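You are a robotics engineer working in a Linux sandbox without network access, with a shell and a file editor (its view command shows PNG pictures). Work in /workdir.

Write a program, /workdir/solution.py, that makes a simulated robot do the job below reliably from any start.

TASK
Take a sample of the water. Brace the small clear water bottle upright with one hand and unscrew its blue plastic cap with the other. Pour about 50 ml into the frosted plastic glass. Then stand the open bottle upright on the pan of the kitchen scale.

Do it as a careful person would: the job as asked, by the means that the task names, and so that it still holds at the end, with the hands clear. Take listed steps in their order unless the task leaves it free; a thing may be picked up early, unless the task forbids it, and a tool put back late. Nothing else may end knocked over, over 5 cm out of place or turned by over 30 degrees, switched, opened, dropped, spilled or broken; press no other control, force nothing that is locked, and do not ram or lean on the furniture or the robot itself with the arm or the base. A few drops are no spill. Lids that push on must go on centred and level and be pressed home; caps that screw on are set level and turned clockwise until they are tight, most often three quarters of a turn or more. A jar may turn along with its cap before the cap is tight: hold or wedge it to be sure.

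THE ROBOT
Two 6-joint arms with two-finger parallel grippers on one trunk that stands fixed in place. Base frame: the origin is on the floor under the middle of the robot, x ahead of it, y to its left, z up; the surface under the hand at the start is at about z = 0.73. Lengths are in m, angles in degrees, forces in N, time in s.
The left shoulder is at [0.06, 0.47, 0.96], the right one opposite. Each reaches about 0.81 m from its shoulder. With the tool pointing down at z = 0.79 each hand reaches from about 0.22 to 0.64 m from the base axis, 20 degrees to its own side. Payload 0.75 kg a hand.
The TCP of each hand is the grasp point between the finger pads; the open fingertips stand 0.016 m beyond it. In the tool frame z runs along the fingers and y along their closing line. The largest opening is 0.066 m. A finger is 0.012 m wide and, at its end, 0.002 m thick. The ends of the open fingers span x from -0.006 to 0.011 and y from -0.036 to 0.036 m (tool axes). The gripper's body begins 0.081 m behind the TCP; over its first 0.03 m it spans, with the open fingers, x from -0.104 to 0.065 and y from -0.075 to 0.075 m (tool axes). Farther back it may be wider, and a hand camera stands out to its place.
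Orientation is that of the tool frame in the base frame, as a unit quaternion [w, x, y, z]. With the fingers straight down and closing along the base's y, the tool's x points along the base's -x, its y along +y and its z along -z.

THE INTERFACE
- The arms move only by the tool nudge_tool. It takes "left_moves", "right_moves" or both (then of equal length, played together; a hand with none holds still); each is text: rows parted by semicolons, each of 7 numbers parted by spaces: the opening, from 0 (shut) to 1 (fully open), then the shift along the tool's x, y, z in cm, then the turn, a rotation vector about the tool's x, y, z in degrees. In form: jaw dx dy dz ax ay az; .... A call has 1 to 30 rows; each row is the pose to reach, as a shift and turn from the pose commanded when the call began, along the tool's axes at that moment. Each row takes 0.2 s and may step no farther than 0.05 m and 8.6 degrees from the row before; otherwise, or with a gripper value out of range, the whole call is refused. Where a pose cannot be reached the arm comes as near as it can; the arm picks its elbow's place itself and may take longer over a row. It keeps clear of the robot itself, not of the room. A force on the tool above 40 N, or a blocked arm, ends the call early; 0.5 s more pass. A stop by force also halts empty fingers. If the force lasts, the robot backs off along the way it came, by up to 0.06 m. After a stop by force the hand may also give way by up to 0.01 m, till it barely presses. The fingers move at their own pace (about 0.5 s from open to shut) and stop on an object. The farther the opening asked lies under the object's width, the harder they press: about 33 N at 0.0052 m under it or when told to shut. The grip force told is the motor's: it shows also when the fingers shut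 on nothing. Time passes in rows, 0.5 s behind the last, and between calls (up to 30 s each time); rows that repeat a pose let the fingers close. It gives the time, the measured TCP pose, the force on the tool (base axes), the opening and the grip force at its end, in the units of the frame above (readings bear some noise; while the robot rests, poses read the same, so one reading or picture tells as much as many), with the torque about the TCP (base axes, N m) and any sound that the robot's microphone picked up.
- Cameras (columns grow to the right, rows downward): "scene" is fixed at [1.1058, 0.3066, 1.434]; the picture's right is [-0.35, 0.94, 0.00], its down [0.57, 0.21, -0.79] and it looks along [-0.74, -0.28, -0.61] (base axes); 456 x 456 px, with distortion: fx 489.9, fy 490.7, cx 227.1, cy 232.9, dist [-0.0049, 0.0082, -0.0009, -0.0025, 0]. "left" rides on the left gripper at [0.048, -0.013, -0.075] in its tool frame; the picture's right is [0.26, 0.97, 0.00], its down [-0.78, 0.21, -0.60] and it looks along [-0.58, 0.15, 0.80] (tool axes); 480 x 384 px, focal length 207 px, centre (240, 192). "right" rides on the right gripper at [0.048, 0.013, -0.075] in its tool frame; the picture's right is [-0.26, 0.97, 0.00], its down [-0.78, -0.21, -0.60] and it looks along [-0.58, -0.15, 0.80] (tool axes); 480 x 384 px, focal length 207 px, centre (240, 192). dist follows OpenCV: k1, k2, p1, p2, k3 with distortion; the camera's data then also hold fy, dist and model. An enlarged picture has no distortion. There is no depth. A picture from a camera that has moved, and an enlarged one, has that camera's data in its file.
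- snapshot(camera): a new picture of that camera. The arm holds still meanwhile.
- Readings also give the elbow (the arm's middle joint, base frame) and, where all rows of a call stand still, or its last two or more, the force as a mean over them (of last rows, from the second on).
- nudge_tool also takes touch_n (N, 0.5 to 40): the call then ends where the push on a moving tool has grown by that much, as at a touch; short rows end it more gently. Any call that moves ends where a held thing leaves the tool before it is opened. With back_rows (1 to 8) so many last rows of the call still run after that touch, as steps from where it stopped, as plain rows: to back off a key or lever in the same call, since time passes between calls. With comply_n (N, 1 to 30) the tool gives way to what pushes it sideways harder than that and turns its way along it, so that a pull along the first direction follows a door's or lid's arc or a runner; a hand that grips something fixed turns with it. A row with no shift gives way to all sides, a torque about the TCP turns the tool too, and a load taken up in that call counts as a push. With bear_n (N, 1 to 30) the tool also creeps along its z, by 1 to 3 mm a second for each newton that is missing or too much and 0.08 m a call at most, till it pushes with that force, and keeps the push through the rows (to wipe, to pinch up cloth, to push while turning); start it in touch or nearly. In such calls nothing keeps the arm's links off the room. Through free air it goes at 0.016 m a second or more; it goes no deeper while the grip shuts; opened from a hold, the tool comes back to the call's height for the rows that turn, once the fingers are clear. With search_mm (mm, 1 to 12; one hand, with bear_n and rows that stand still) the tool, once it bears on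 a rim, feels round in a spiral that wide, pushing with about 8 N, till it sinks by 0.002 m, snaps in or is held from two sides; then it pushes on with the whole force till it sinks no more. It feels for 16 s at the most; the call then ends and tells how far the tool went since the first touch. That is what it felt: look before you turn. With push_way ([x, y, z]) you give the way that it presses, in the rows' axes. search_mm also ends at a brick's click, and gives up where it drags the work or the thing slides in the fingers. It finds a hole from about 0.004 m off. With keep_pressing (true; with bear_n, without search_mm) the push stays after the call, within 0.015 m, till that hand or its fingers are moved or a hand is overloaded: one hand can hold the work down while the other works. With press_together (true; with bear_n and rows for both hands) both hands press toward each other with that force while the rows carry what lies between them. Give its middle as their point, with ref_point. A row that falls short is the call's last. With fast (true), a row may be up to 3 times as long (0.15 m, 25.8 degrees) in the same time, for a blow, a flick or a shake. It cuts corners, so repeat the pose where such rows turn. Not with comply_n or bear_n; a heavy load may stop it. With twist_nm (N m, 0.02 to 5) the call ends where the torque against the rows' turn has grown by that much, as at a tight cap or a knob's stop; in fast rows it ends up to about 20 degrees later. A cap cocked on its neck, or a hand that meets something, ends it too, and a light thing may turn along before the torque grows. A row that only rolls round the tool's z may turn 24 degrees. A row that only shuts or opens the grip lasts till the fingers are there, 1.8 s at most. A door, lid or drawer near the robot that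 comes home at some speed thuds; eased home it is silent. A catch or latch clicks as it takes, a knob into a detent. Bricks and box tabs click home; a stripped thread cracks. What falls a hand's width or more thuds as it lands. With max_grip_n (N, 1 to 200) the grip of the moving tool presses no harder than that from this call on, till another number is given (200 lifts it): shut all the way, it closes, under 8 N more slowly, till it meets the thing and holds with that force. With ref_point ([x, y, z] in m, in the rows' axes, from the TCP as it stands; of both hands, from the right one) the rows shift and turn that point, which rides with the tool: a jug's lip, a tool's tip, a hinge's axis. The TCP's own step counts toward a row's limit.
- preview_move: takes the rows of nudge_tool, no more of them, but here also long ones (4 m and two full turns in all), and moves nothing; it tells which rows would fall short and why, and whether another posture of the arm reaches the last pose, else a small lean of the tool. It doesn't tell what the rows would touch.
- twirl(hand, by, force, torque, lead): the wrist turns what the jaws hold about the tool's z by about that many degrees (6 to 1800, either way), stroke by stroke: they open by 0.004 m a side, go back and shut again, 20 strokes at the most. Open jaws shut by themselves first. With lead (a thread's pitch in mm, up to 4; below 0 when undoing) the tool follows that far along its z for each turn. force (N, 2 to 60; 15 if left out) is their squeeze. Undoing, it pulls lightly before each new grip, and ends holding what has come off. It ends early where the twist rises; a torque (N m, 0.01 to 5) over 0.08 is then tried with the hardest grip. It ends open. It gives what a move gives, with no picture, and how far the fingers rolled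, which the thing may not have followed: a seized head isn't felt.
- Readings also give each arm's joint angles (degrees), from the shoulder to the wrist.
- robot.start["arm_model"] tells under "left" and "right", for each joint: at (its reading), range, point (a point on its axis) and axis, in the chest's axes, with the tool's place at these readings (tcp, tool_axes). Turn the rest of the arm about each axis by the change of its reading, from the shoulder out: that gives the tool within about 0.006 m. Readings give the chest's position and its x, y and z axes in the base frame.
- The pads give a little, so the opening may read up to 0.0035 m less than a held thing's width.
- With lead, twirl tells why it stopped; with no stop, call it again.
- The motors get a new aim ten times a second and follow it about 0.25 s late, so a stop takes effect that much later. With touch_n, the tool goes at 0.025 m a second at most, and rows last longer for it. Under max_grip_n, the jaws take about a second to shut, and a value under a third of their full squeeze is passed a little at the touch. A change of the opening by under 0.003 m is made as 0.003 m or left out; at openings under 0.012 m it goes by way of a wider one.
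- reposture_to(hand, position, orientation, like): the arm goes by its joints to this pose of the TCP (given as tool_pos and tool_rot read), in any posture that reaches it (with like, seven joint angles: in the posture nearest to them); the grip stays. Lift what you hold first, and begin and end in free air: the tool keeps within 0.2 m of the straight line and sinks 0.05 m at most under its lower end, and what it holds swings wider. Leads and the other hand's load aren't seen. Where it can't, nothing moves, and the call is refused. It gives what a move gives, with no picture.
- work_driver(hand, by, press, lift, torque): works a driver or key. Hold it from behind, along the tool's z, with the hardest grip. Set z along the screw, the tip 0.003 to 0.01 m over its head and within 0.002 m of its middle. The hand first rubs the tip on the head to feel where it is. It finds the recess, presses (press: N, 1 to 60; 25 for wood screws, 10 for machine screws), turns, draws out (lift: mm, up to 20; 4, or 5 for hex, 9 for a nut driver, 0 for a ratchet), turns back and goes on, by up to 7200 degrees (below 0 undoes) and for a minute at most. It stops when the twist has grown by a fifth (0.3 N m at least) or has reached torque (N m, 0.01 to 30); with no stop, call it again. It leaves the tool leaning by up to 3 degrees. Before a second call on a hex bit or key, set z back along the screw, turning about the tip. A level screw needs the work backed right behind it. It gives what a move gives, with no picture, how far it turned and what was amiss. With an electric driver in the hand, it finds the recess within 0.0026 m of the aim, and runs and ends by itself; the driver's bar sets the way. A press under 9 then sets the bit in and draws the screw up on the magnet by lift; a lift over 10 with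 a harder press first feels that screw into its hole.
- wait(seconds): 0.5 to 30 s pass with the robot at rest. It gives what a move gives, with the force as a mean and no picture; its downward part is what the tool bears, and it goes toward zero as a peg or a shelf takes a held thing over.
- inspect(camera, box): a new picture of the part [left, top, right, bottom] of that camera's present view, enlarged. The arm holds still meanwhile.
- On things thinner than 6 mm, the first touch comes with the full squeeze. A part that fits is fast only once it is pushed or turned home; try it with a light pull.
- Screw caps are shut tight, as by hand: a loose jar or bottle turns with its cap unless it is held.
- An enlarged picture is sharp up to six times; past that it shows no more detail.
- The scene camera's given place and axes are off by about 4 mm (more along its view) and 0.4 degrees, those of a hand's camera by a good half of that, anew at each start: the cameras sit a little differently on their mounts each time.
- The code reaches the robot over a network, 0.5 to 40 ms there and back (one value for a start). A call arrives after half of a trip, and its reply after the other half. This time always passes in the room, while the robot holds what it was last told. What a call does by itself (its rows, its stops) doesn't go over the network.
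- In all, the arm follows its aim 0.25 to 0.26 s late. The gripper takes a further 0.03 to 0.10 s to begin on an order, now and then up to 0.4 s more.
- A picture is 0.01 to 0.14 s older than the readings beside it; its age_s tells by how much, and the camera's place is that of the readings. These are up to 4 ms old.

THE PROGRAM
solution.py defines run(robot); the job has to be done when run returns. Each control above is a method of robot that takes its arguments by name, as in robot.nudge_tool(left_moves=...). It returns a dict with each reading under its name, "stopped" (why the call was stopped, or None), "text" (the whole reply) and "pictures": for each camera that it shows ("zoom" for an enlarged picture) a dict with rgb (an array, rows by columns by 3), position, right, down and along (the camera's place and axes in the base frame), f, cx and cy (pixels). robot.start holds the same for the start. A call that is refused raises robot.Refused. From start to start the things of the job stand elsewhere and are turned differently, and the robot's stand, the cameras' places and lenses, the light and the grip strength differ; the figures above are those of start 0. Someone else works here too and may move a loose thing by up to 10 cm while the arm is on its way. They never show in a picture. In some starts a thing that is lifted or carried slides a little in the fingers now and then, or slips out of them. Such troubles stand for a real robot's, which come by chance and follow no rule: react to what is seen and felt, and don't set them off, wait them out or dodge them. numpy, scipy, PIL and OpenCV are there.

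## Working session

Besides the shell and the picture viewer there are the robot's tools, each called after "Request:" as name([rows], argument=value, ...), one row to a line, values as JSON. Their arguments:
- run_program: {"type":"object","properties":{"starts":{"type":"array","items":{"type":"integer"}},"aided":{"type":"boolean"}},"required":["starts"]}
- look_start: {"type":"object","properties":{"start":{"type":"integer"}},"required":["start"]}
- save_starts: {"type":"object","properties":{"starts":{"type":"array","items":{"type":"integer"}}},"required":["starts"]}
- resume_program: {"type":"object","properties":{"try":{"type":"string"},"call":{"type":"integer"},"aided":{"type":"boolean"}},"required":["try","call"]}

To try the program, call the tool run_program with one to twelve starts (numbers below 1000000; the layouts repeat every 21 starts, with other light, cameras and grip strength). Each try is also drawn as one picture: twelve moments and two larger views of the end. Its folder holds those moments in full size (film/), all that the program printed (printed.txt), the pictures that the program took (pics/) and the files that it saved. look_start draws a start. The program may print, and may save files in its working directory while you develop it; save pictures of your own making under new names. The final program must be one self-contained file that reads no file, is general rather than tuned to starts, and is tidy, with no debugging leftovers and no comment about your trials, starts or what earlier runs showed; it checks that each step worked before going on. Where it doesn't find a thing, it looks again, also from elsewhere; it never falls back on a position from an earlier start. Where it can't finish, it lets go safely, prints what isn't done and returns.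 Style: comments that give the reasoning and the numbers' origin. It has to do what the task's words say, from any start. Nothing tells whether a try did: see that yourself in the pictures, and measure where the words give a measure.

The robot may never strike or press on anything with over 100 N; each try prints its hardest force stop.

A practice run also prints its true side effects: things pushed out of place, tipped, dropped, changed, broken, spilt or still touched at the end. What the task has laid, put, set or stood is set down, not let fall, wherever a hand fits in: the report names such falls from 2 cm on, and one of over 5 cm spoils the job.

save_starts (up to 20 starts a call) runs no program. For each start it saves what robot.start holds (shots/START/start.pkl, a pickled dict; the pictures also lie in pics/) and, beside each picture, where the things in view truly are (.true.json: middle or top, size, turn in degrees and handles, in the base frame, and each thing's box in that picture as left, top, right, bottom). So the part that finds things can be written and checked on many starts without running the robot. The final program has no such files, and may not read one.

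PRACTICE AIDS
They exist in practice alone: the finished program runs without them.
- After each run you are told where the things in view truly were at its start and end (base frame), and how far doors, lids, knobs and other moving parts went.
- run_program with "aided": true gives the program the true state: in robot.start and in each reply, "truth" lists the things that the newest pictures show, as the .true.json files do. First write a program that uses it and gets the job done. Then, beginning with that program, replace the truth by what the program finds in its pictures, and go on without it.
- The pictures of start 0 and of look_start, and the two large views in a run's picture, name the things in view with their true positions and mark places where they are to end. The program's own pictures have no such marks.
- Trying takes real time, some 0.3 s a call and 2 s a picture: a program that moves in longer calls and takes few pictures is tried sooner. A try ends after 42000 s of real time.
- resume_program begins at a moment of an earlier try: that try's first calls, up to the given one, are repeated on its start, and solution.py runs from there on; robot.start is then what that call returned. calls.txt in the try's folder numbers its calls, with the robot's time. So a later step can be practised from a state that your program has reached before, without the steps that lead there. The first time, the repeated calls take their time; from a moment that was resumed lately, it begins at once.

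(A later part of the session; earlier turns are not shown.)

View /workdir/dev/m0.png

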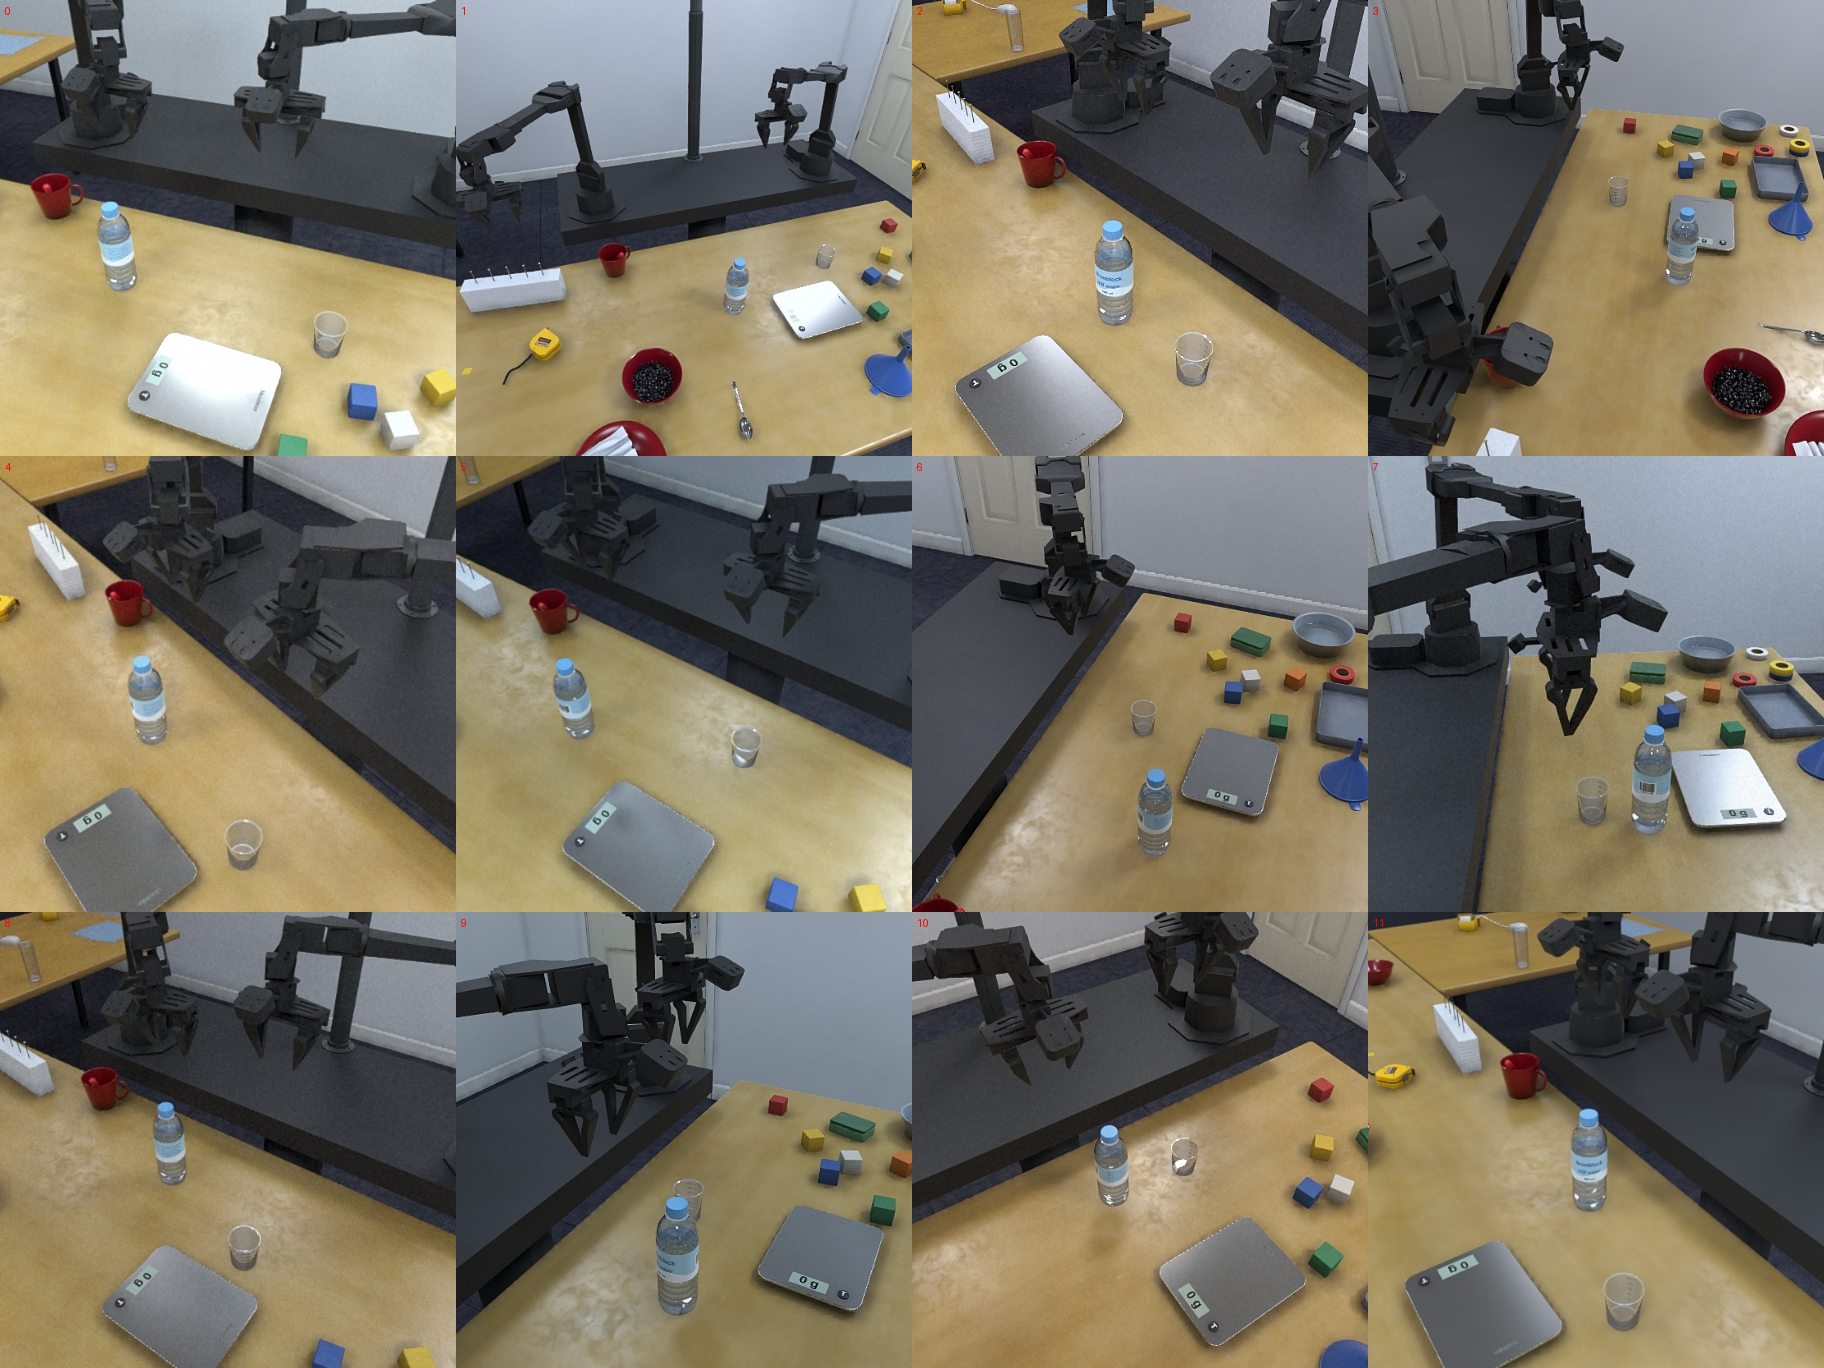

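View /workdir/dev/m12.png

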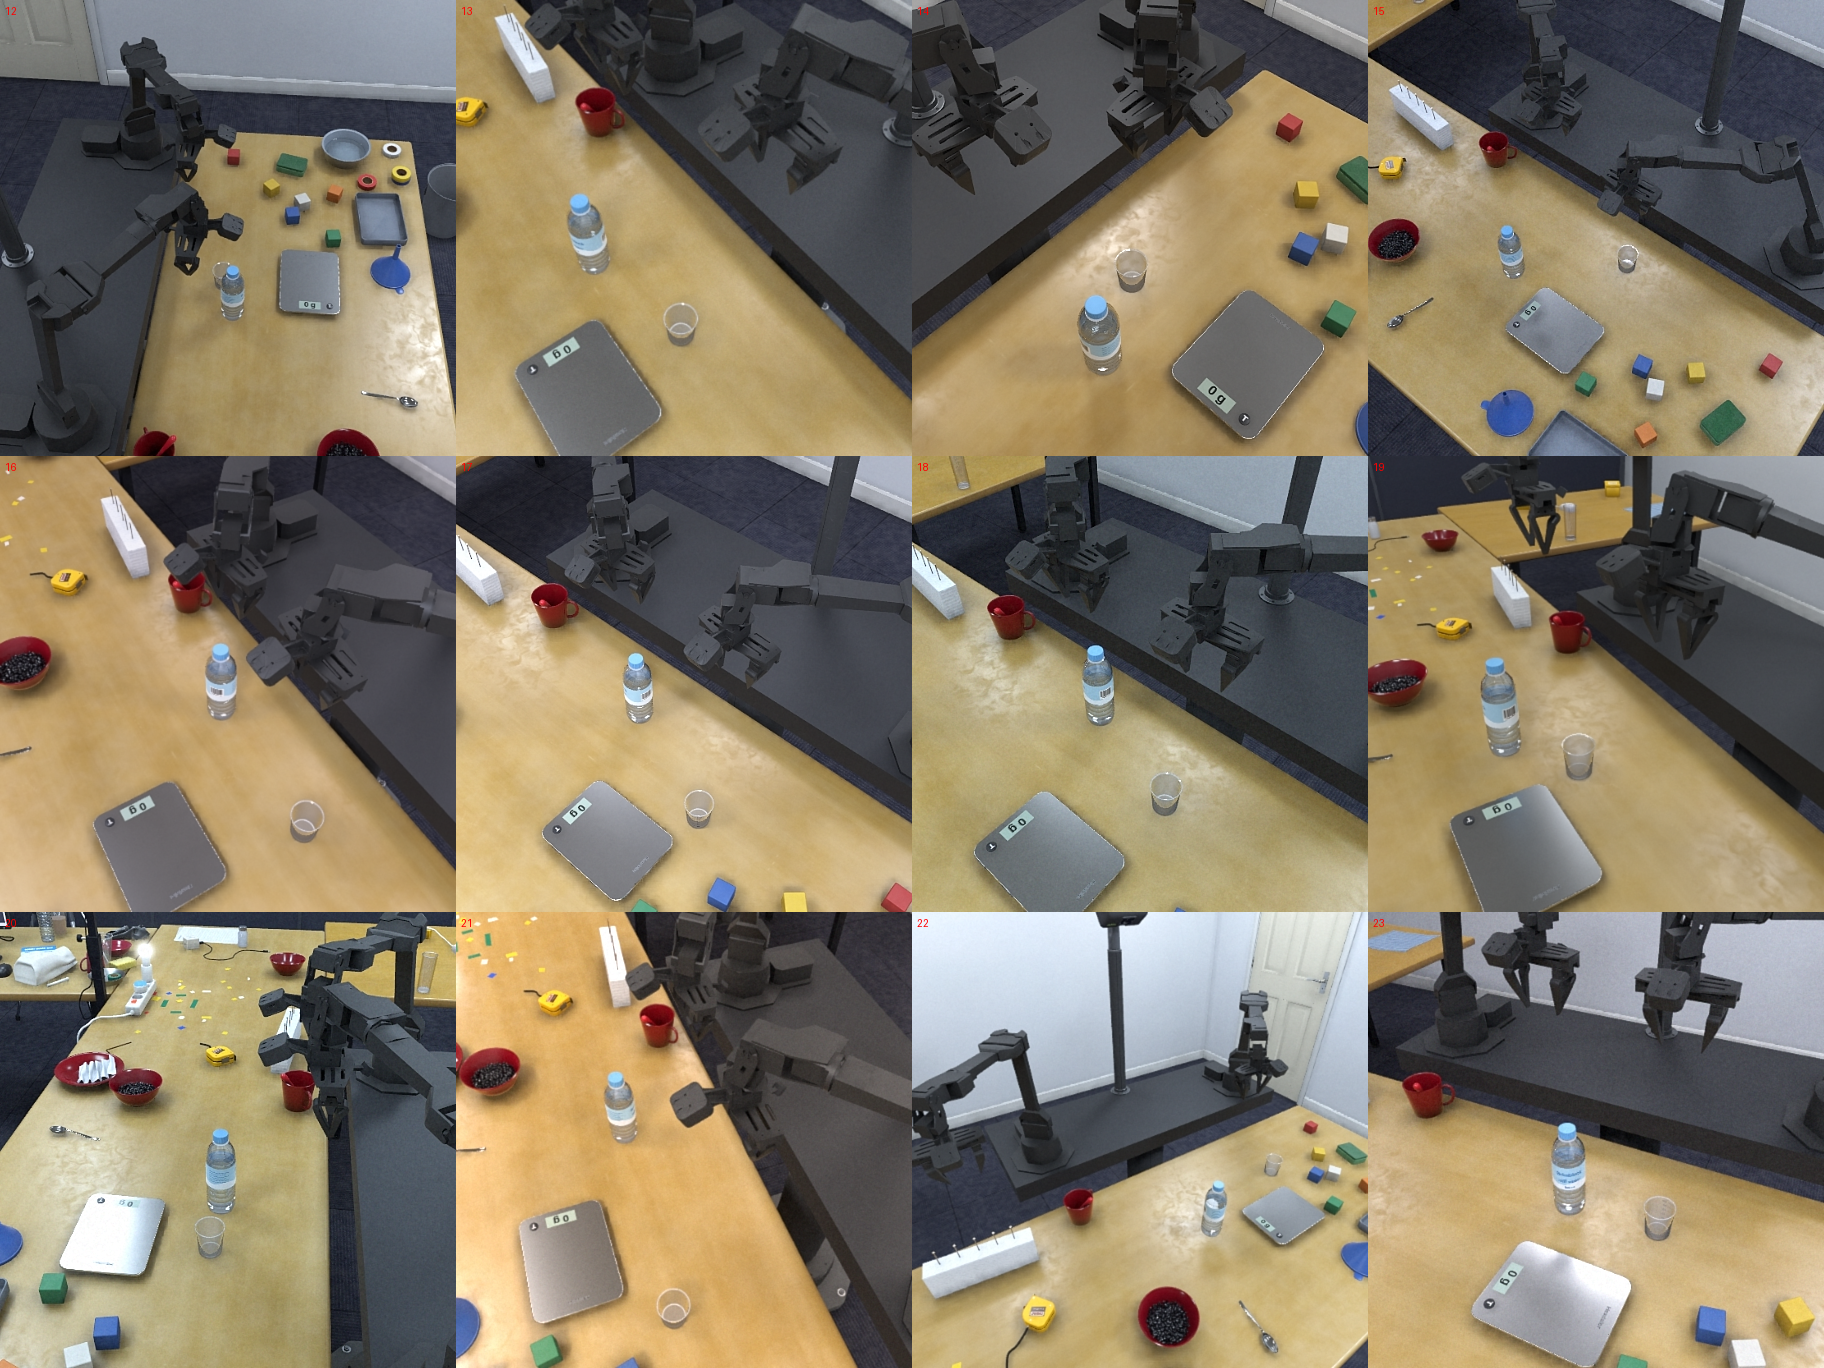

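```bash
cd /workdir; cat > solution.py <<'E'
import numpy as np, os, sys, time
def proj(c,P):
    d=np.array(P)-c['position']; z=d@c['along']
    return np.array([c['cx']+c['f']*(d@c['right'])/z, c['cy']+c['f']*(d@c['down'])/z]), z
def run(robot):
    print(os.getcwd(), os.listdir('.'), sys.version, os.path.exists('/workdir/dev'))
    print([a for a in dir(robot) if not a.startswith('__')])
    T=robot.start['truth']; print(T)
    things = T['things'] if isinstance(T,dict) and 'things' in T else T
    g={t['name']:t for t in things}
    c=robot.start['pictures']['scene']
    b=np.array(g['still water bottle']['centre']); gl=np.array(g['frosted plastic glass']['centre'])
    for P,half in ((b,0.12),(b+[0,0,0.06],0.06),(b-[0,0,0.05],0.06),(gl,0.06)):
        uv,z=proj(c,P); h=half*c['f']/z
        r=robot.inspect(camera='scene',box=[int(uv[0]-h),int(uv[1]-h),int(uv[0]+h),int(uv[1]+h)])
        print({k:(v if k!='pictures' else {n:{a:(x if a!='rgb' else x.shape) for a,x in p.items()} for n,p in v.items()}) for k,v in r.items() if k!='truth'})
    r=robot.nudge_tool(right_moves='1 0 0 -2 0 0 0; 1 0 0 -4 0 0 0')
    print({k:(v if k!='pictures' else list(v)) for k,v in r.items() if k!='truth'})
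    r=robot.preview_move(right_moves='1 -50 0 0 0 0 0')
    print({k:(v if k!='pictures' else list(v)) for k,v in r.items() if k!='truth'})
    r=robot.wait(seconds=1)
    print({k:(v if k!='pictures' else list(v)) for k,v in r.items() if k!='truth'})
E
```

```text
(no output)
```

Request:
run_program(starts=[7], aided=true)

```text
start 7: the program ran to its end; ended at 2 s after 7 calls; force stops 0; side effects: none; picture: runs/003_start7/film.png
truly, at the start (base frame, m): still water bottle middle [0.453, -0.029, 0.826], turned -159.0 degrees; frosted plastic glass middle [0.357, 0.0, 0.763], turned 53.0 degrees; kitchen scale pan top [0.61, 0.068, 0.748], turned 0.0 degrees; bottle cap middle [0.453, -0.029, 0.918], turned -159.0 degrees; wooden cube middle [0.555, 0.295, 0.75], turned -78.0 degrees; plastic spoon middle [0.267, -0.496, 0.785], turned -149.0 degrees; kitchen scale middle [0.61, 0.05, 0.739], turned 0.0 degrees; wooden cube middle [0.485, 0.41, 0.75], turned -49.0 degrees; wooden cube middle [0.585, 0.355, 0.75], turned -63.0 degrees; large plastic mug middle [0.251, -0.49, 0.773], turned 120.0 degrees
truly, at the end (base frame, m): still water bottle middle [0.453, -0.029, 0.826], turned -159.0 degrees; frosted plastic glass middle [0.357, 0.0, 0.763], turned 53.0 degrees; kitchen scale pan top [0.61, 0.068, 0.748], turned 0.0 degrees; bottle cap middle [0.453, -0.029, 0.918], turned -159.0 degrees; wooden cube middle [0.555, 0.295, 0.75], turned -78.0 degrees; kitchen scale middle [0.61, 0.05, 0.739], turned 0.0 degrees; wooden cube middle [0.485, 0.41, 0.75], turned -49.0 degrees; wooden cube middle [0.585, 0.355, 0.75], turned -63.0 degrees; plastic spoon middle [0.267, -0.496, 0.785], turned -149.0 degrees
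t_torque': [0.22, -0.3, -0.02], 'right_finger_gap': 0.0661, 'right_finger_force': 0.1, 'right_joint angles': [50.1, 6.8, 0.0, 74.8, 0.1, 98.7, 50.1], 'right_elbow': [0.1211, -0.3971, 1.2511], "right joints allow a turn about the tool's z of": [120.0, -220.0], 'chest position': [-0.0, -0.0001, 0.9599], 'chest axes': [[1.0, 0.0, 0.0], [0.0, 1.0, 0.0], [0.0, 0.0, 1.0]], 'pictures': []}
{'stopped': None, 'text': 'right hand would fall short: row 1 (row 1: joint 5 at its end (1 is at the shoulder); short by 0.347 m and 0.0 degrees; no clear posture reaches the last pose from here)', 'right hand would fall short': 'row 1 (row 1: joint 5 at its end (1 is at the shoulder); short by 0.347 m and 0.0 degrees; no clear posture reaches the last pose from here)', 'pictures': []}
{'stopped': None, 'text': 'time_s: 2.5\nleft_tool_pos: [0.3233, 0.1449, 1.0279]\nleft_tool_rot: [-0.002, 0.0, 1.0, 0.003]\nleft_contact_force: [5.1, -6.2, 4.3]\nleft_mean force: [5.32, -6.46, 4.88]\nleft_torque: [0.27, 0.23, -0.03]\nleft_finger_gap: 0.0661\nleft_finger_force: 0.0\nleft_joint angles: [51.0, 12.0, 0.0, 80.6, 0.0, 88.0, 50.9]\nleft_elbow: [0.136, 0.376, 1.2411]\nright_tool_pos: [0.3103, -0.17, 1.0965]\nright_tool_rot: [-0.002, 0.0, 1.0, -0.002]\nright_contact_force: [-10.5, -13.0, -11.0]\nright_mean force: [-11.71, -13.52, -11.41]\nright_torque: [0.22, -0.31, -0.03]\nright_finger_gap: 0.0661\nright_finger_force: 0.1\nright_joint angles: [50.1, 6.9, 0.0, 74.4, 0.1, 99.0, 50.1]\nright_elbow: [0.1211, -0.3971, 1.2511]\nchest position: [-0.0, -0.0001, 0.9599]\nchest axes: [[1.0, 0.0, 0.0], [0.0, 1.0, 0.0], [0.0, 0.0, 1.0]]', 'time_s': 2.5, 'left_tool_pos': [0.3233, 0.1449, 1.0279], 'left_tool_rot': [-0.002, 0.0, 1.0, 0.003], 'left_contact_force': [5.1, -6.2, 4.3], 'left_mean force': [5.32, -6.46, 4.88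], 'left_torque': [0.27, 0.23, -0.03], 'left_finger_gap': 0.0661, 'left_finger_force': 0.0, 'left_joint angles': [51.0, 12.0, 0.0, 80.6, 0.0, 88.0, 50.9], 'left_elbow': [0.136, 0.376, 1.2411], 'right_tool_pos': [0.3103, -0.17, 1.0965], 'right_tool_rot': [-0.002, 0.0, 1.0, -0.002], 'right_contact_force': [-10.5, -13.0, -11.0], 'right_mean force': [-11.71, -13.52, -11.41], 'right_torque': [0.22, -0.31, -0.03], 'right_finger_gap': 0.0661, 'right_finger_force': 0.1, 'right_joint angles': [50.1, 6.9, 0.0, 74.4, 0.1, 99.0, 50.1], 'right_elbow': [0.1211, -0.3971, 1.2511], 'chest position': [-0.0, -0.0001, 0.9599], 'chest axes': [[1.0, 0.0, 0.0], [0.0, 1.0, 0.0], [0.0, 0.0, 1.0]], 'pictures': []}
```

```bash
cd /workdir; ls -R runs/003_start7; cat runs/003_start7/calls.txt; cut -c1-1500 runs/003_start7/printed.txt | head -5 | tail -4; head -1 runs/003_start7/printed.txt; grep -o "'pictures'.*" runs/003_start7/printed.txt
```

```text
runs/003_start7:
calls.txt
film
film.png
pics
printed.txt
solution.py

runs/003_start7/film:
00_0s.png
01_0s.png
02_0s.png
03_0s.png
04_0s.png
05_0s.png
06_2s.png
07_2s.png
08_2s.png
09_2s.png
10_2s.png
11_2s.png

runs/003_start7/pics:
000_left.json
000_left.png
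000_right.json
000_right.png
000_scene.json
000_scene.png
001_zoom.json
001_zoom.png
002_zoom.json
002_zoom.png
003_zoom.json
003_zoom.png
004_zoom.json
004_zoom.png
1 0.0 s inspect
2 0.0 s inspect
3 0.1 s inspect
4 0.1 s inspect
5 1.0 s nudge_tool
6 1.0 s preview_move
7 2.5 s wait
['Refused', '_answer', '_n', 'start']
[{'name': 'still water bottle', 'centre': [0.453, -0.029, 0.826], 'size': [0.062, 0.062, 0.192], 'yaw': -159.0, 'tilt': 0, 'foot_top_z': [0.73, 0.922]}, {'name': 'frosted plastic glass', 'centre': [0.357, 0.0, 0.763], 'size': [0.058, 0.058, 0.066], 'yaw': 53.0, 'tilt': 0, 'foot_top_z': [0.73, 0.796]}, {'name': 'kitchen scale pan', 'top': [0.61, 0.068, 0.748], 'size': [0.146, 0.14], 'yaw': 0.0}, {'name': 'bottle cap', 'centre': [0.453, -0.029, 0.918], 'size': [0.03, 0.03, 0.016], 'yaw': -159.0, 'tilt': 0, 'foot_top_z': [0.91, 0.925]}, {'name': 'wooden cube', 'centre': [0.555, 0.295, 0.75], 'size': [0.04, 0.04, 0.04], 'yaw': -78.0, 'tilt': 0, 'foot_top_z': [0.73, 0.77]}, {'name': 'plastic spoon', 'centre': [0.267, -0.496, 0.785], 'size': [0.133, 0.033, 0.016], 'yaw': -149.0, 'tilt': 52, 'foot_top_z': [0.727, 0.843]}, {'name': 'kitchen scale', 'centre': [0.61, 0.05, 0.739], 'size': [0.17, 0.22, 0.018], 'yaw': 0.0, 'tilt': 0, 'foot_top_z': [0.73, 0.748]}, {'name': 'wooden cube', 'centre': [0.485, 0.41, 0.75], 'size': [0.04, 0.04, 0.04], 'yaw': -49.0, 'tilt': 0, 'foot_top_z': [0.73, 0.77]}, {'name': 'wooden cube', 'centre': [0.585, 0.355, 0.75], 'size': [0.04, 0.04, 0.04], 'yaw': -63.0, 'tilt': 0, 'foot_top_z': [0.73, 0.77]}, {'name': 'large plastic mug', 'centre': [0.251, -0.49, 0.773], 'size': [0.119, 0.09, 0.085], 'yaw': 120.0, 'tilt': 0, 'foot_top_z': [0.73, 0.815]}]
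{'stopped': None, 'text': '3.15 times; it has an f, cx and cy of its own', '3.15 times; it has an f, cx and cy of its own': '', 'pictures': {'zoom': {'position': array([ 0.3021, -0.7048,  1.365 ]), 'right': array([ 0.9967, -0.0814,  0.    ]), 'down': array([-0.0384, -0.4696, -0.8821]), 'along': array([ 0.0718,  0.8791, -0.4711]), 'f': 1627.3, 'cx': 47.5, 'cy': -59.7, 'age_s': 0.032, 'rgb': (456, 456, 3)}}}
{'stopped': None, 'text': '6.14 times; it has an f, cx and cy of its own', '6.14 times; it has an f, cx and cy of its own': '', 'pictures': {'zoom': {'position': array([ 0.3021, -0.7048,  1.365 ]), 'right': array([ 0.9967, -0.0814,  0.    ]), 'down': array([-0.0384, -0.4696, -0.8821]), 'along': array([ 0.0718,  0.8791, -0.4711]), 'f': 3168.3, 'cx': -134.7, 'cy': -147.3, 'age_s': 0.042, 'rgb': (456, 456, 3)}}}
/workdir/runs/003_start7 ['.link', 'solution.py', 'printed.txt', 'pics'] 3.13.15 (main, Aug  5 2026, 12:25:43) [GCC 15.3.0] True
'pictures': {'zoom': {'position': array([ 0.3021, -0.7048,  1.365 ]), 'right': array([ 0.9967, -0.0814,  0.    ]), 'down': array([-0.0384, -0.4696, -0.8821]), 'along': array([ 0.0718,  0.8791, -0.4711]), 'f': 1627.3, 'cx': 47.5, 'cy': -59.7, 'age_s': 0.032, 'rgb': (456, 456, 3)}}}
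'pictures': {'zoom': {'position': array([ 0.3021, -0.7048,  1.365 ]), 'right': array([ 0.9967, -0.0814,  0.    ]), 'down': array([-0.0384, -0.4696, -0.8821]), 'along': array([ 0.0718,  0.8791, -0.4711]), 'f': 3168.3, 'cx': -134.7, 'cy': -147.3, 'age_s': 0.042, 'rgb': (456, 456, 3)}}}
'pictures': {'zoom': {'position': array([ 0.3021, -0.7048,  1.365 ]), 'right': array([ 0.9967, -0.0814,  0.    ]), 'down': array([-0.0384, -0.4696, -0.8821]), 'along': array([ 0.0718,  0.8791, -0.4711]), 'f': 3345.7, 'cx': -129.4, 'cy': -512.5, 'age_s': 0.052, 'rgb': (456, 456, 3)}}}
'pictures': {'zoom': {'position': array([ 0.3021, -0.7048,  1.365 ]), 'right': array([ 0.9967, -0.0814,  0.    ]), 'down': array([-0.0384, -0.4696, -0.8821]), 'along': array([ 0.0718,  0.8791, -0.4711]), 'f': 3450.4, 'cx': 241.3, 'cy': -521.7, 'age_s': 0.028, 'rgb': (456, 456, 3)}}}
'pictures': []}
'pictures': []}
'pictures': []}
```

```bash
cd /workdir; cat > dev/mont.py <<'E'
import sys
from PIL import Image, ImageDraw
import os
def mont(files,out,cols=4,scale=1.0):
    ims=[Image.open(f).convert('RGB') for f in files]
    ims=[i.resize((int(i.width*scale),int(i.height*scale)),Image.LANCZOS) for i in ims]
    w=max(i.width for i in ims);h=max(i.height for i in ims)
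    rows=(len(ims)+cols-1)//cols
    W=Image.new('RGB',(w*min(cols,len(ims)),h*rows))
    for k,(i,f) in enumerate(zip(ims,files)):
        ImageDraw.Draw(i).text((3,3),os.path.basename(f),fill='red')
        W.paste(i,((k%cols)*w,(k//cols)*h))
    W.save(out)
if __name__=='__main__':
    mont(sys.argv[4:],sys.argv[1],int(sys.argv[2]),float(sys.argv[3]))
E
python3 dev/mont.py dev/v.png 2 1.5 runs/003_start7/pics/00[1-4]_zoom.png
```

```text
(no output)
```

View /workdir/dev/v.png

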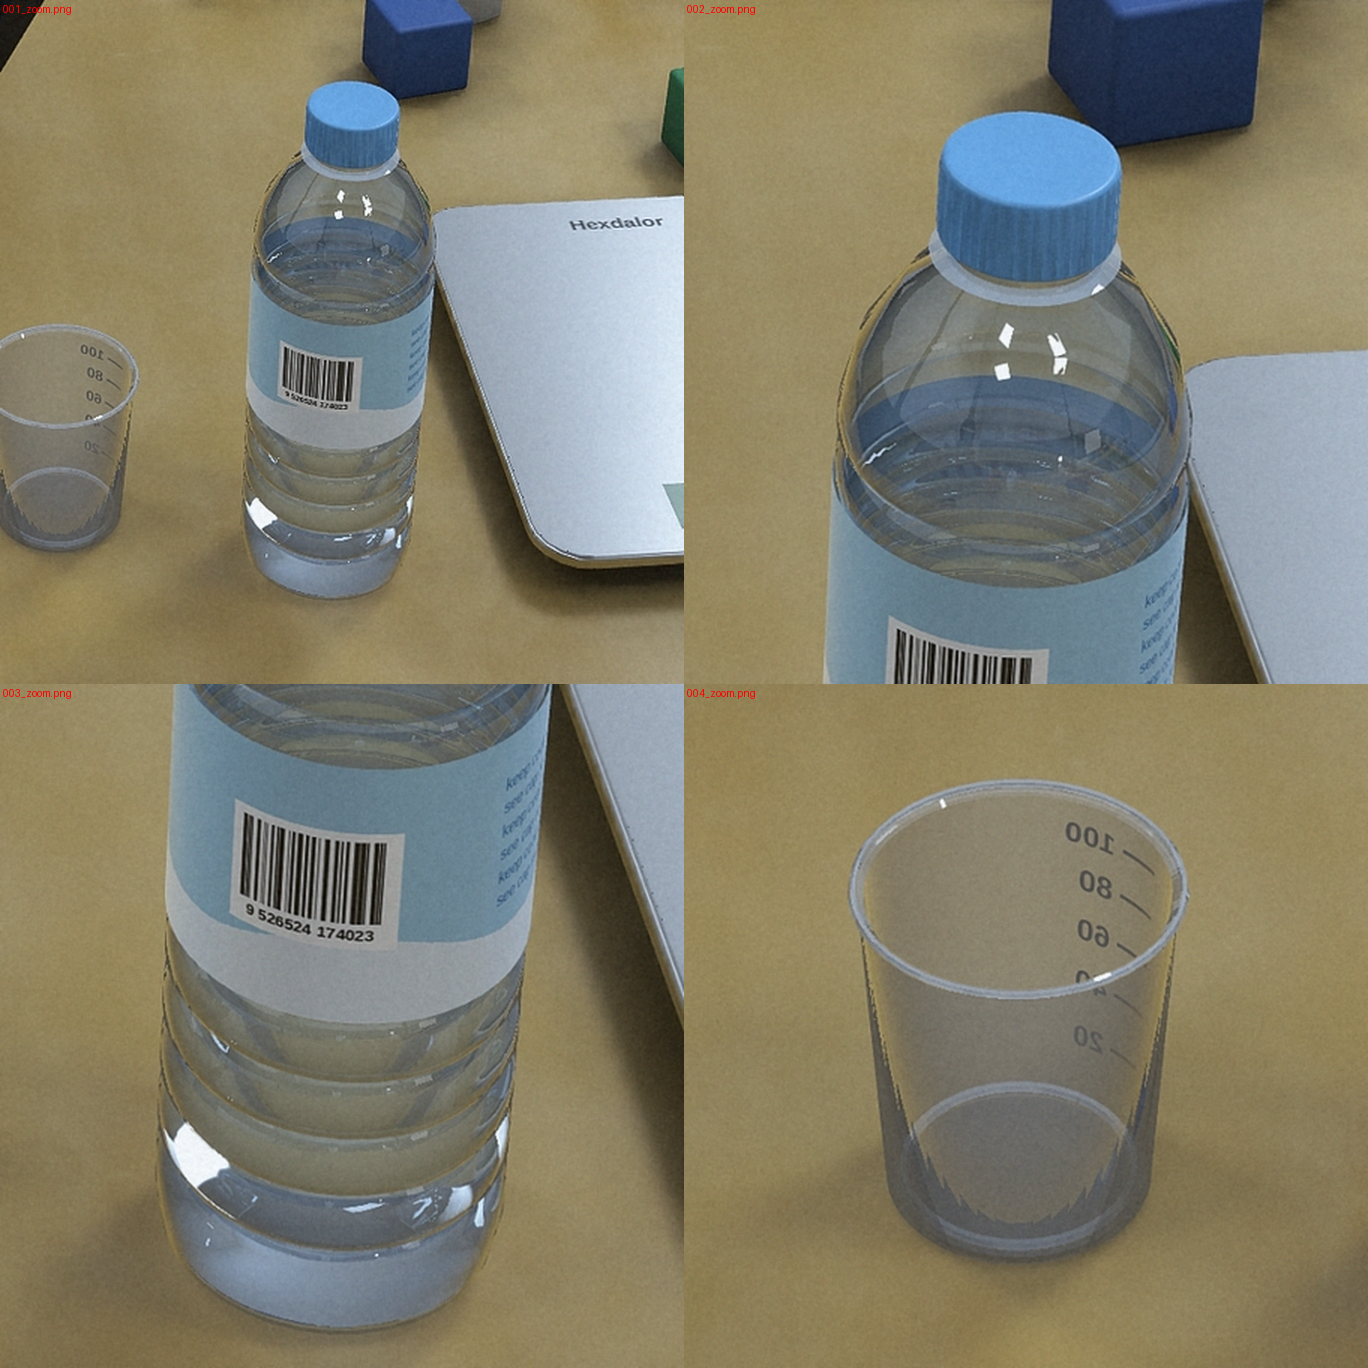

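```bash
cd /workdir; cat > dev/lib0.py <<'E'
import numpy as np
from scipy.spatial.transform import Rotation as Rot
def unit(v): v=np.asarray(v,float); return v/np.linalg.norm(v)
def rot(v): return Rot.from_rotvec(np.asarray(v,float)).as_matrix()
def rvec(R): return Rot.from_matrix(R).as_rotvec()
def q2R(q): return Rot.from_quat([q[1],q[2],q[3],q[0]]).as_matrix()
def R2q(R):
    x,y,z,w=Rot.from_matrix(R).as_quat(); return [float(w),float(x),float(y),float(z)]
UP=np.array([0,0,1.])
def frame(az,pitch):
    """tool z at azimuth az, pitch below horizontal, closing line level (deg)"""
    a,p=np.radians([az,pitch])
    z=np.array([np.cos(a)*np.cos(p),np.sin(a)*np.cos(p),-np.sin(p)])
    y=np.array([-np.sin(a),np.cos(a),0])
    return np.column_stack([np.cross(y,z),y,z])
def proj(c,P):
    d=np.asarray(P,float)-c['position']; z=d@c['along']
    return np.stack([c['cx']+c['f']*(d@c['right'])/z, c['cy']+c.get('fy',c['f'])*(d@c['down'])/z],-1), z
class Kin:
    def __init__(s,start,side):
        m=start['arm_model'][side]
        s.at=np.radians(m['at']); s.rng=np.radians(m['range']); s.pt=np.array(m['point'])+start['chest position']; s.ax=np.array(m['axis'])
        s.tcp=np.array(m['tcp'])+start['chest position']; s.R=np.array(m['tool_axes']).T
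        u,_,vt=np.linalg.svd(s.R); s.R=u@vt
    def fk(s,q,jac=False):
        R=np.eye(3);t=np.zeros(3);A=[];P=[]
        for i in range(7):
            A.append(R@s.ax[i]);P.append(R@s.pt[i]+t)
            Ri=rot(s.ax[i]*(q[i]-s.at[i])); t=t+R@(s.pt[i]-Ri@s.pt[i]); R=R@Ri
        p=R@s.tcp+t
        if jac:
            A=np.array(A);P=np.array(P)
            return p,R@s.R,np.vstack([np.cross(A,p-P).T,A.T]),P
        return p,R@s.R
    def ik(s,p,R,q0,n=60):
        q=np.array(q0,float)
        for _ in range(n):
            pc,Rc,J,_=s.fk(q,True)
            e=np.r_[p-pc,0.2*rvec(R@Rc.T)]; J=J.copy(); J[3:]*=0.2
            if np.linalg.norm(e)<1e-4: break
            dq=J.T@np.linalg.solve(J@J.T+1e-4*np.eye(6),e)
            dq*=min(1,0.3/np.abs(dq).max())
            q=np.clip(q+dq,s.rng[:,0],s.rng[:,1])
        return q,np.linalg.norm(e)
class Arm:
    def __init__(s,robot,side,W):
        s.robot=robot;s.side=side;s.W=W
        s.cp,s.cR=s.p.copy(),s.R.copy(); s.jaw=1.0
    p=property(lambda s:np.array(s.W.last[s.side+'_tool_pos']))
    R=property(lambda s:q2R(s.W.last[s.side+'_tool_rot']))
    q=property(lambda s:s.W.last[s.side+'_joint angles'])
    gap=property(lambda s:s.W.last[s.side+'_finger_gap'])
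    def log(s,tag=''):
        r=s.W.last
        print(f"{tag} t={r['time_s']} {s.side} p={s.p} e_mm={np.round((s.p-s.cp)*1000,1)} e_deg={np.round(np.degrees(rvec(s.R@s.cR.T)),1)} F={r[s.side+'_contact_force']} T={r[s.side+'_torque']} gap={s.gap} gf={r[s.side+'_finger_force']} q={s.q} stop={r['stopped']}")
    def path(s,poses,jaw=None,**kw):
        if jaw is not None: s.jaw=jaw
        for k in range(0,len(poses),30):
            part=poses[k:k+30]
            rows=['%.4f '%s.jaw+' '.join('%.3f'%x for x in np.r_[100*s.cR.T@(p-s.cp),np.degrees(rvec(s.cR.T@R))]) for p,R in part]
            r=s.robot.nudge_tool(**{s.side+'_moves':'; '.join(rows)},**kw); s.W.last=r
            s.cp,s.cR=np.array(part[-1][0]),part[-1][1]
            if r['stopped']:
                print('STOP',r['stopped']); s.cp,s.cR=s.p,s.R; break
        return r
    def move(s,p=None,R=None,jaw=None,step=0.03,turn=7,hold=0,**kw):
        p=s.cp if p is None else np.array(p,float); R=s.cR if R is None else R
        w=rvec(R@s.cR.T); n=max(1,int(np.ceil(max(np.linalg.norm(p-s.cp)/step,np.degrees(np.linalg.norm(w))/turn))))
        return s.path([(s.cp+(p-s.cp)*k/n,rot(w*k/n)@s.cR) for k in range(1,n+1)]+[(p,R)]*hold,jaw,**kw)
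    def repost(s,p,R,**kw):
        r=s.robot.reposture_to(hand=s.side,position=[float(x) for x in p],orientation=R2q(R),**kw); s.W.last=r; s.cp,s.cR=np.array(p,float),R
        return r
class World:
    def __init__(s,robot):
        s.robot=robot;s.last=robot.start
        s.L=Arm(robot,'left',s);s.R=Arm(robot,'right',s)
    def wait(s,t): s.last=s.robot.wait(seconds=t); return s.last
    def snap(s,cam):
        r=s.robot.snapshot(camera=cam); s.r=r; return r['pictures'][cam]
    def zoom(s,cam,c,P,half):
        uv,z=proj(c,P); h=half*c['f']/z; H,Wd=c['rgb'].shape[:2]
        box=[int(max(0,uv[0]-h)),int(max(0,uv[1]-h)),int(min(Wd,uv[0]+h)),int(min(H,uv[1]+h))]
        r=s.robot.inspect(camera=cam,box=box); s.r=r; return r['pictures']['zoom']
def truth(r): return {t['name']:t for t in r['truth']}
E
cat > solution.py <<'E'
import sys; sys.path.insert(0,'/workdir/dev')
from lib0 import *
def run(robot):
    np.set_printoptions(suppress=True,precision=4,linewidth=200)
    W=World(robot); L,R=W.L,W.R
    g=truth(robot.start); b=np.array(g['bottle cap']['centre'])
    az=np.degrees(np.arctan2(b[1]+.47,b[0]-.06))
    R.move(b+[0,0,0.08],frame(az,90)); R.log('above')
    W.wait(1);R.log('w'); W.wait(2);R.log('w')
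    W.snap('right'); print(W.r['text'], truth(W.r)['bottle cap'])
    for d in ([.002,0,0],[.002,0,0],[-.002,0,0],[-.002,0,0],[0,.002,0],[0,.002,0],[0,-.002,0],[0,-.002,0],[0,0,.002],[0,0,.002],[0,0,-.002],[0,0,-.002]):
        R.move(R.cp+d);R.log(str(d))
    R.move(b+[0,0,0.04]); R.log('above')
    W.snap('right'); print(truth(W.r)['bottle cap'])
    W.snap('scene')
    R.move(b+[0,0,0.12]); R.log('above')
    az=np.degrees(np.arctan2(b[1]-.47,b[0]-.06)); F=frame(az,10)
    P=np.r_[b[:2],0.84]
    L.move(P-F[:,2]*0.10+[0,0,0.12],frame(az,50)); L.log('L')
    L.move(P-F[:,2]*0.10,F); L.log('L')
    W.wait(1);L.log('w'); W.wait(2);L.log('w')
    W.snap('left'); print(truth(W.r))
    for d in ([.002,0,0],[.002,0,0],[-.002,0,0],[-.002,0,0],[0,.002,0],[0,.002,0],[0,-.002,0],[0,-.002,0],[0,0,.002],[0,0,.002],[0,0,-.002],[0,0,-.002]):
        L.move(L.cp+d);L.log(str(d))
    L.move(P-F[:,2]*0.055,F); L.log('L')
    W.snap('left'); print(truth(W.r))
    c=W.snap('scene'); W.zoom('scene',c,P,0.2)
E
```

```text
(no output)
```

Request:
run_program(starts=[8], aided=true)

```text
start 8: the program ran to its end; ended at 34 s after 41 calls; force stops 0; side effects: none; picture: runs/004_start8/film.png
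truly, at the start (base frame, m): still water bottle middle [0.37, -0.118, 0.826], turned -98.0 degrees; frosted plastic glass middle [0.464, 0.132, 0.763], turned 48.0 degrees; kitchen scale pan top [0.61, 0.118, 0.748], turned 0.0 degrees; bottle cap middle [0.37, -0.118, 0.918], turned -98.0 degrees; plastic spoon middle [0.267, -0.446, 0.785], turned -149.0 degrees; large plastic mug middle [0.251, -0.439, 0.773], turned 120.0 degrees
truly, at the end (base frame, m): still water bottle middle [0.37, -0.118, 0.826], turned -98.0 degrees; frosted plastic glass middle [0.464, 0.132, 0.763], turned 48.0 degrees; kitchen scale pan top [0.61, 0.118, 0.748], turned 0.0 degrees; bottle cap middle [0.37, -0.118, 0.918], turned -98.0 degrees; kitchen scale middle [0.61, 0.1, 0.739], turned 0.0 degrees; plastic spoon middle [0.267, -0.446, 0.785], turned -149.0 degrees; kitchen scale tare button middle [0.665, 0.014, 0.749], slid to -0.0 (shut 0.0, open 0.002); large plastic mug middle [0.251, -0.439, 0.773], turned 120.0 degrees
truly, parts that move: kitchen scale tare button slides from 0 (shut) to 2 (open) mm: -0 at the start, -0 to -0 on the way, -0 at the end
-0.1 -0.1] F=[-4.6, 9.4, 5.8] T=[-0.32, -0.18, -0.05] gap=0.066 gf=0.0 q=[62.0, 37.7, 0.0, 114.8, -0.4, -52.7, 0.1] stop=None
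[0, 0, 0.002] t=31.4 left p=[ 0.3248 -0.0304  0.8608] e_mm=[0.7 0.5 1.4] e_deg=[-0.2 -0.1 -0.2] F=[-0.4, 3.9, 1.5] T=[-0.33, -0.21, -0.09] gap=0.066 gf=0.0 q=[62.0, 37.7, 0.0, 114.7, -0.4, -52.5, 0.1] stop=None
[0, 0, 0.002] t=32.0 left p=[ 0.3245 -0.0302  0.8593] e_mm=[ 0.4  0.7 -2.1] e_deg=[ 0.2  0.2 -0.1] F=[-1.8, 3.5, -1.3] T=[-0.36, -0.16, 0.07] gap=0.066 gf=0.0 q=[62.0, 37.7, 0.0, 114.7, -0.4, -52.0, 0.2] stop=None
[0, 0, -0.002] t=32.8 left p=[ 0.3246 -0.0302  0.8594] e_mm=[0.5 0.7 0. ] e_deg=[ 0.3  0.2 -0.2] F=[-1.9, 3.4, 1.8] T=[0.09, 0.1, 0.07] gap=0.066 gf=0.1 q=[62.0, 37.7, 0.0, 114.7, -0.4, -52.0, 0.2] stop=None
[0, 0, -0.002] t=33.5 left p=[ 0.3247 -0.0303  0.8596] e_mm=[0.6 0.6 2.2] e_deg=[ 0.2  0.2 -0.1] F=[-1.8, 5.2, 4.6] T=[0.36, 0.26, 0.03] gap=0.066 gf=0.1 q=[62.0, 37.7, 0.0, 114.7, -0.4, -52.1, 0.1] stop=None
L t=34.4 left p=[ 0.3454 -0.0682  0.856 ] e_mm=[0.7 1.9 6.4] e_deg=[-0.3 -0.2 -0.2] F=[-7.1, 10.1, 5.9] T=[-0.33, -0.13, 0.09] gap=0.066 gf=0.1 q=[61.9, 42.7, 0.0, 103.9, -0.6, -47.0, 0.3] stop=None
{'still water bottle': {'name': 'still water bottle', 'centre': [0.37, -0.118, 0.826], 'size': [0.062, 0.062, 0.192], 'yaw': -98.0, 'tilt': 0, 'foot_top_z': [0.73, 0.922]}, 'frosted plastic glass': {'name': 'frosted plastic glass', 'centre': [0.464, 0.132, 0.763], 'size': [0.058, 0.058, 0.066], 'yaw': 48.0, 'tilt': 0, 'foot_top_z': [0.73, 0.796]}, 'kitchen scale pan': {'name': 'kitchen scale pan', 'top': [0.61, 0.118, 0.748], 'size': [0.146, 0.14], 'yaw': 0.0}, 'bottle cap': {'name': 'bottle cap', 'centre': [0.37, -0.118, 0.918], 'size': [0.03, 0.03, 0.016], 'yaw': -98.0, 'tilt': 0, 'foot_top_z': [0.91, 0.925]}, 'kitchen scale': {'name': 'kitchen scale', 'centre': [0.61, 0.1, 0.739], 'size': [0.17, 0.22, 0.018], 'yaw': 0.0, 'tilt': 0, 'foot_top_z': [0.73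, 0.748]}, 'plastic spoon': {'name': 'plastic spoon', 'centre': [0.267, -0.446, 0.785], 'size': [0.133, 0.033, 0.016], 'yaw': -149.0, 'tilt': 52, 'foot_top_z': [0.727, 0.843]}, 'kitchen scale tare button': {'name': 'kitchen scale tare button', 'centre': [0.665, 0.014, 0.749], 'handles': [[0.665, 0.014, 0.751]], 'moves': 'slides', 'axis': [0.0, 0.0, -1.0], 'now': -0.0, 'shut_open': [0.0, 0.002]}, 'large plastic mug': {'name': 'large plastic mug', 'centre': [0.251, -0.439, 0.773], 'size': [0.119, 0.09, 0.085], 'yaw': 120.0, 'tilt': 0, 'foot_top_z': [0.73, 0.815]}}
```

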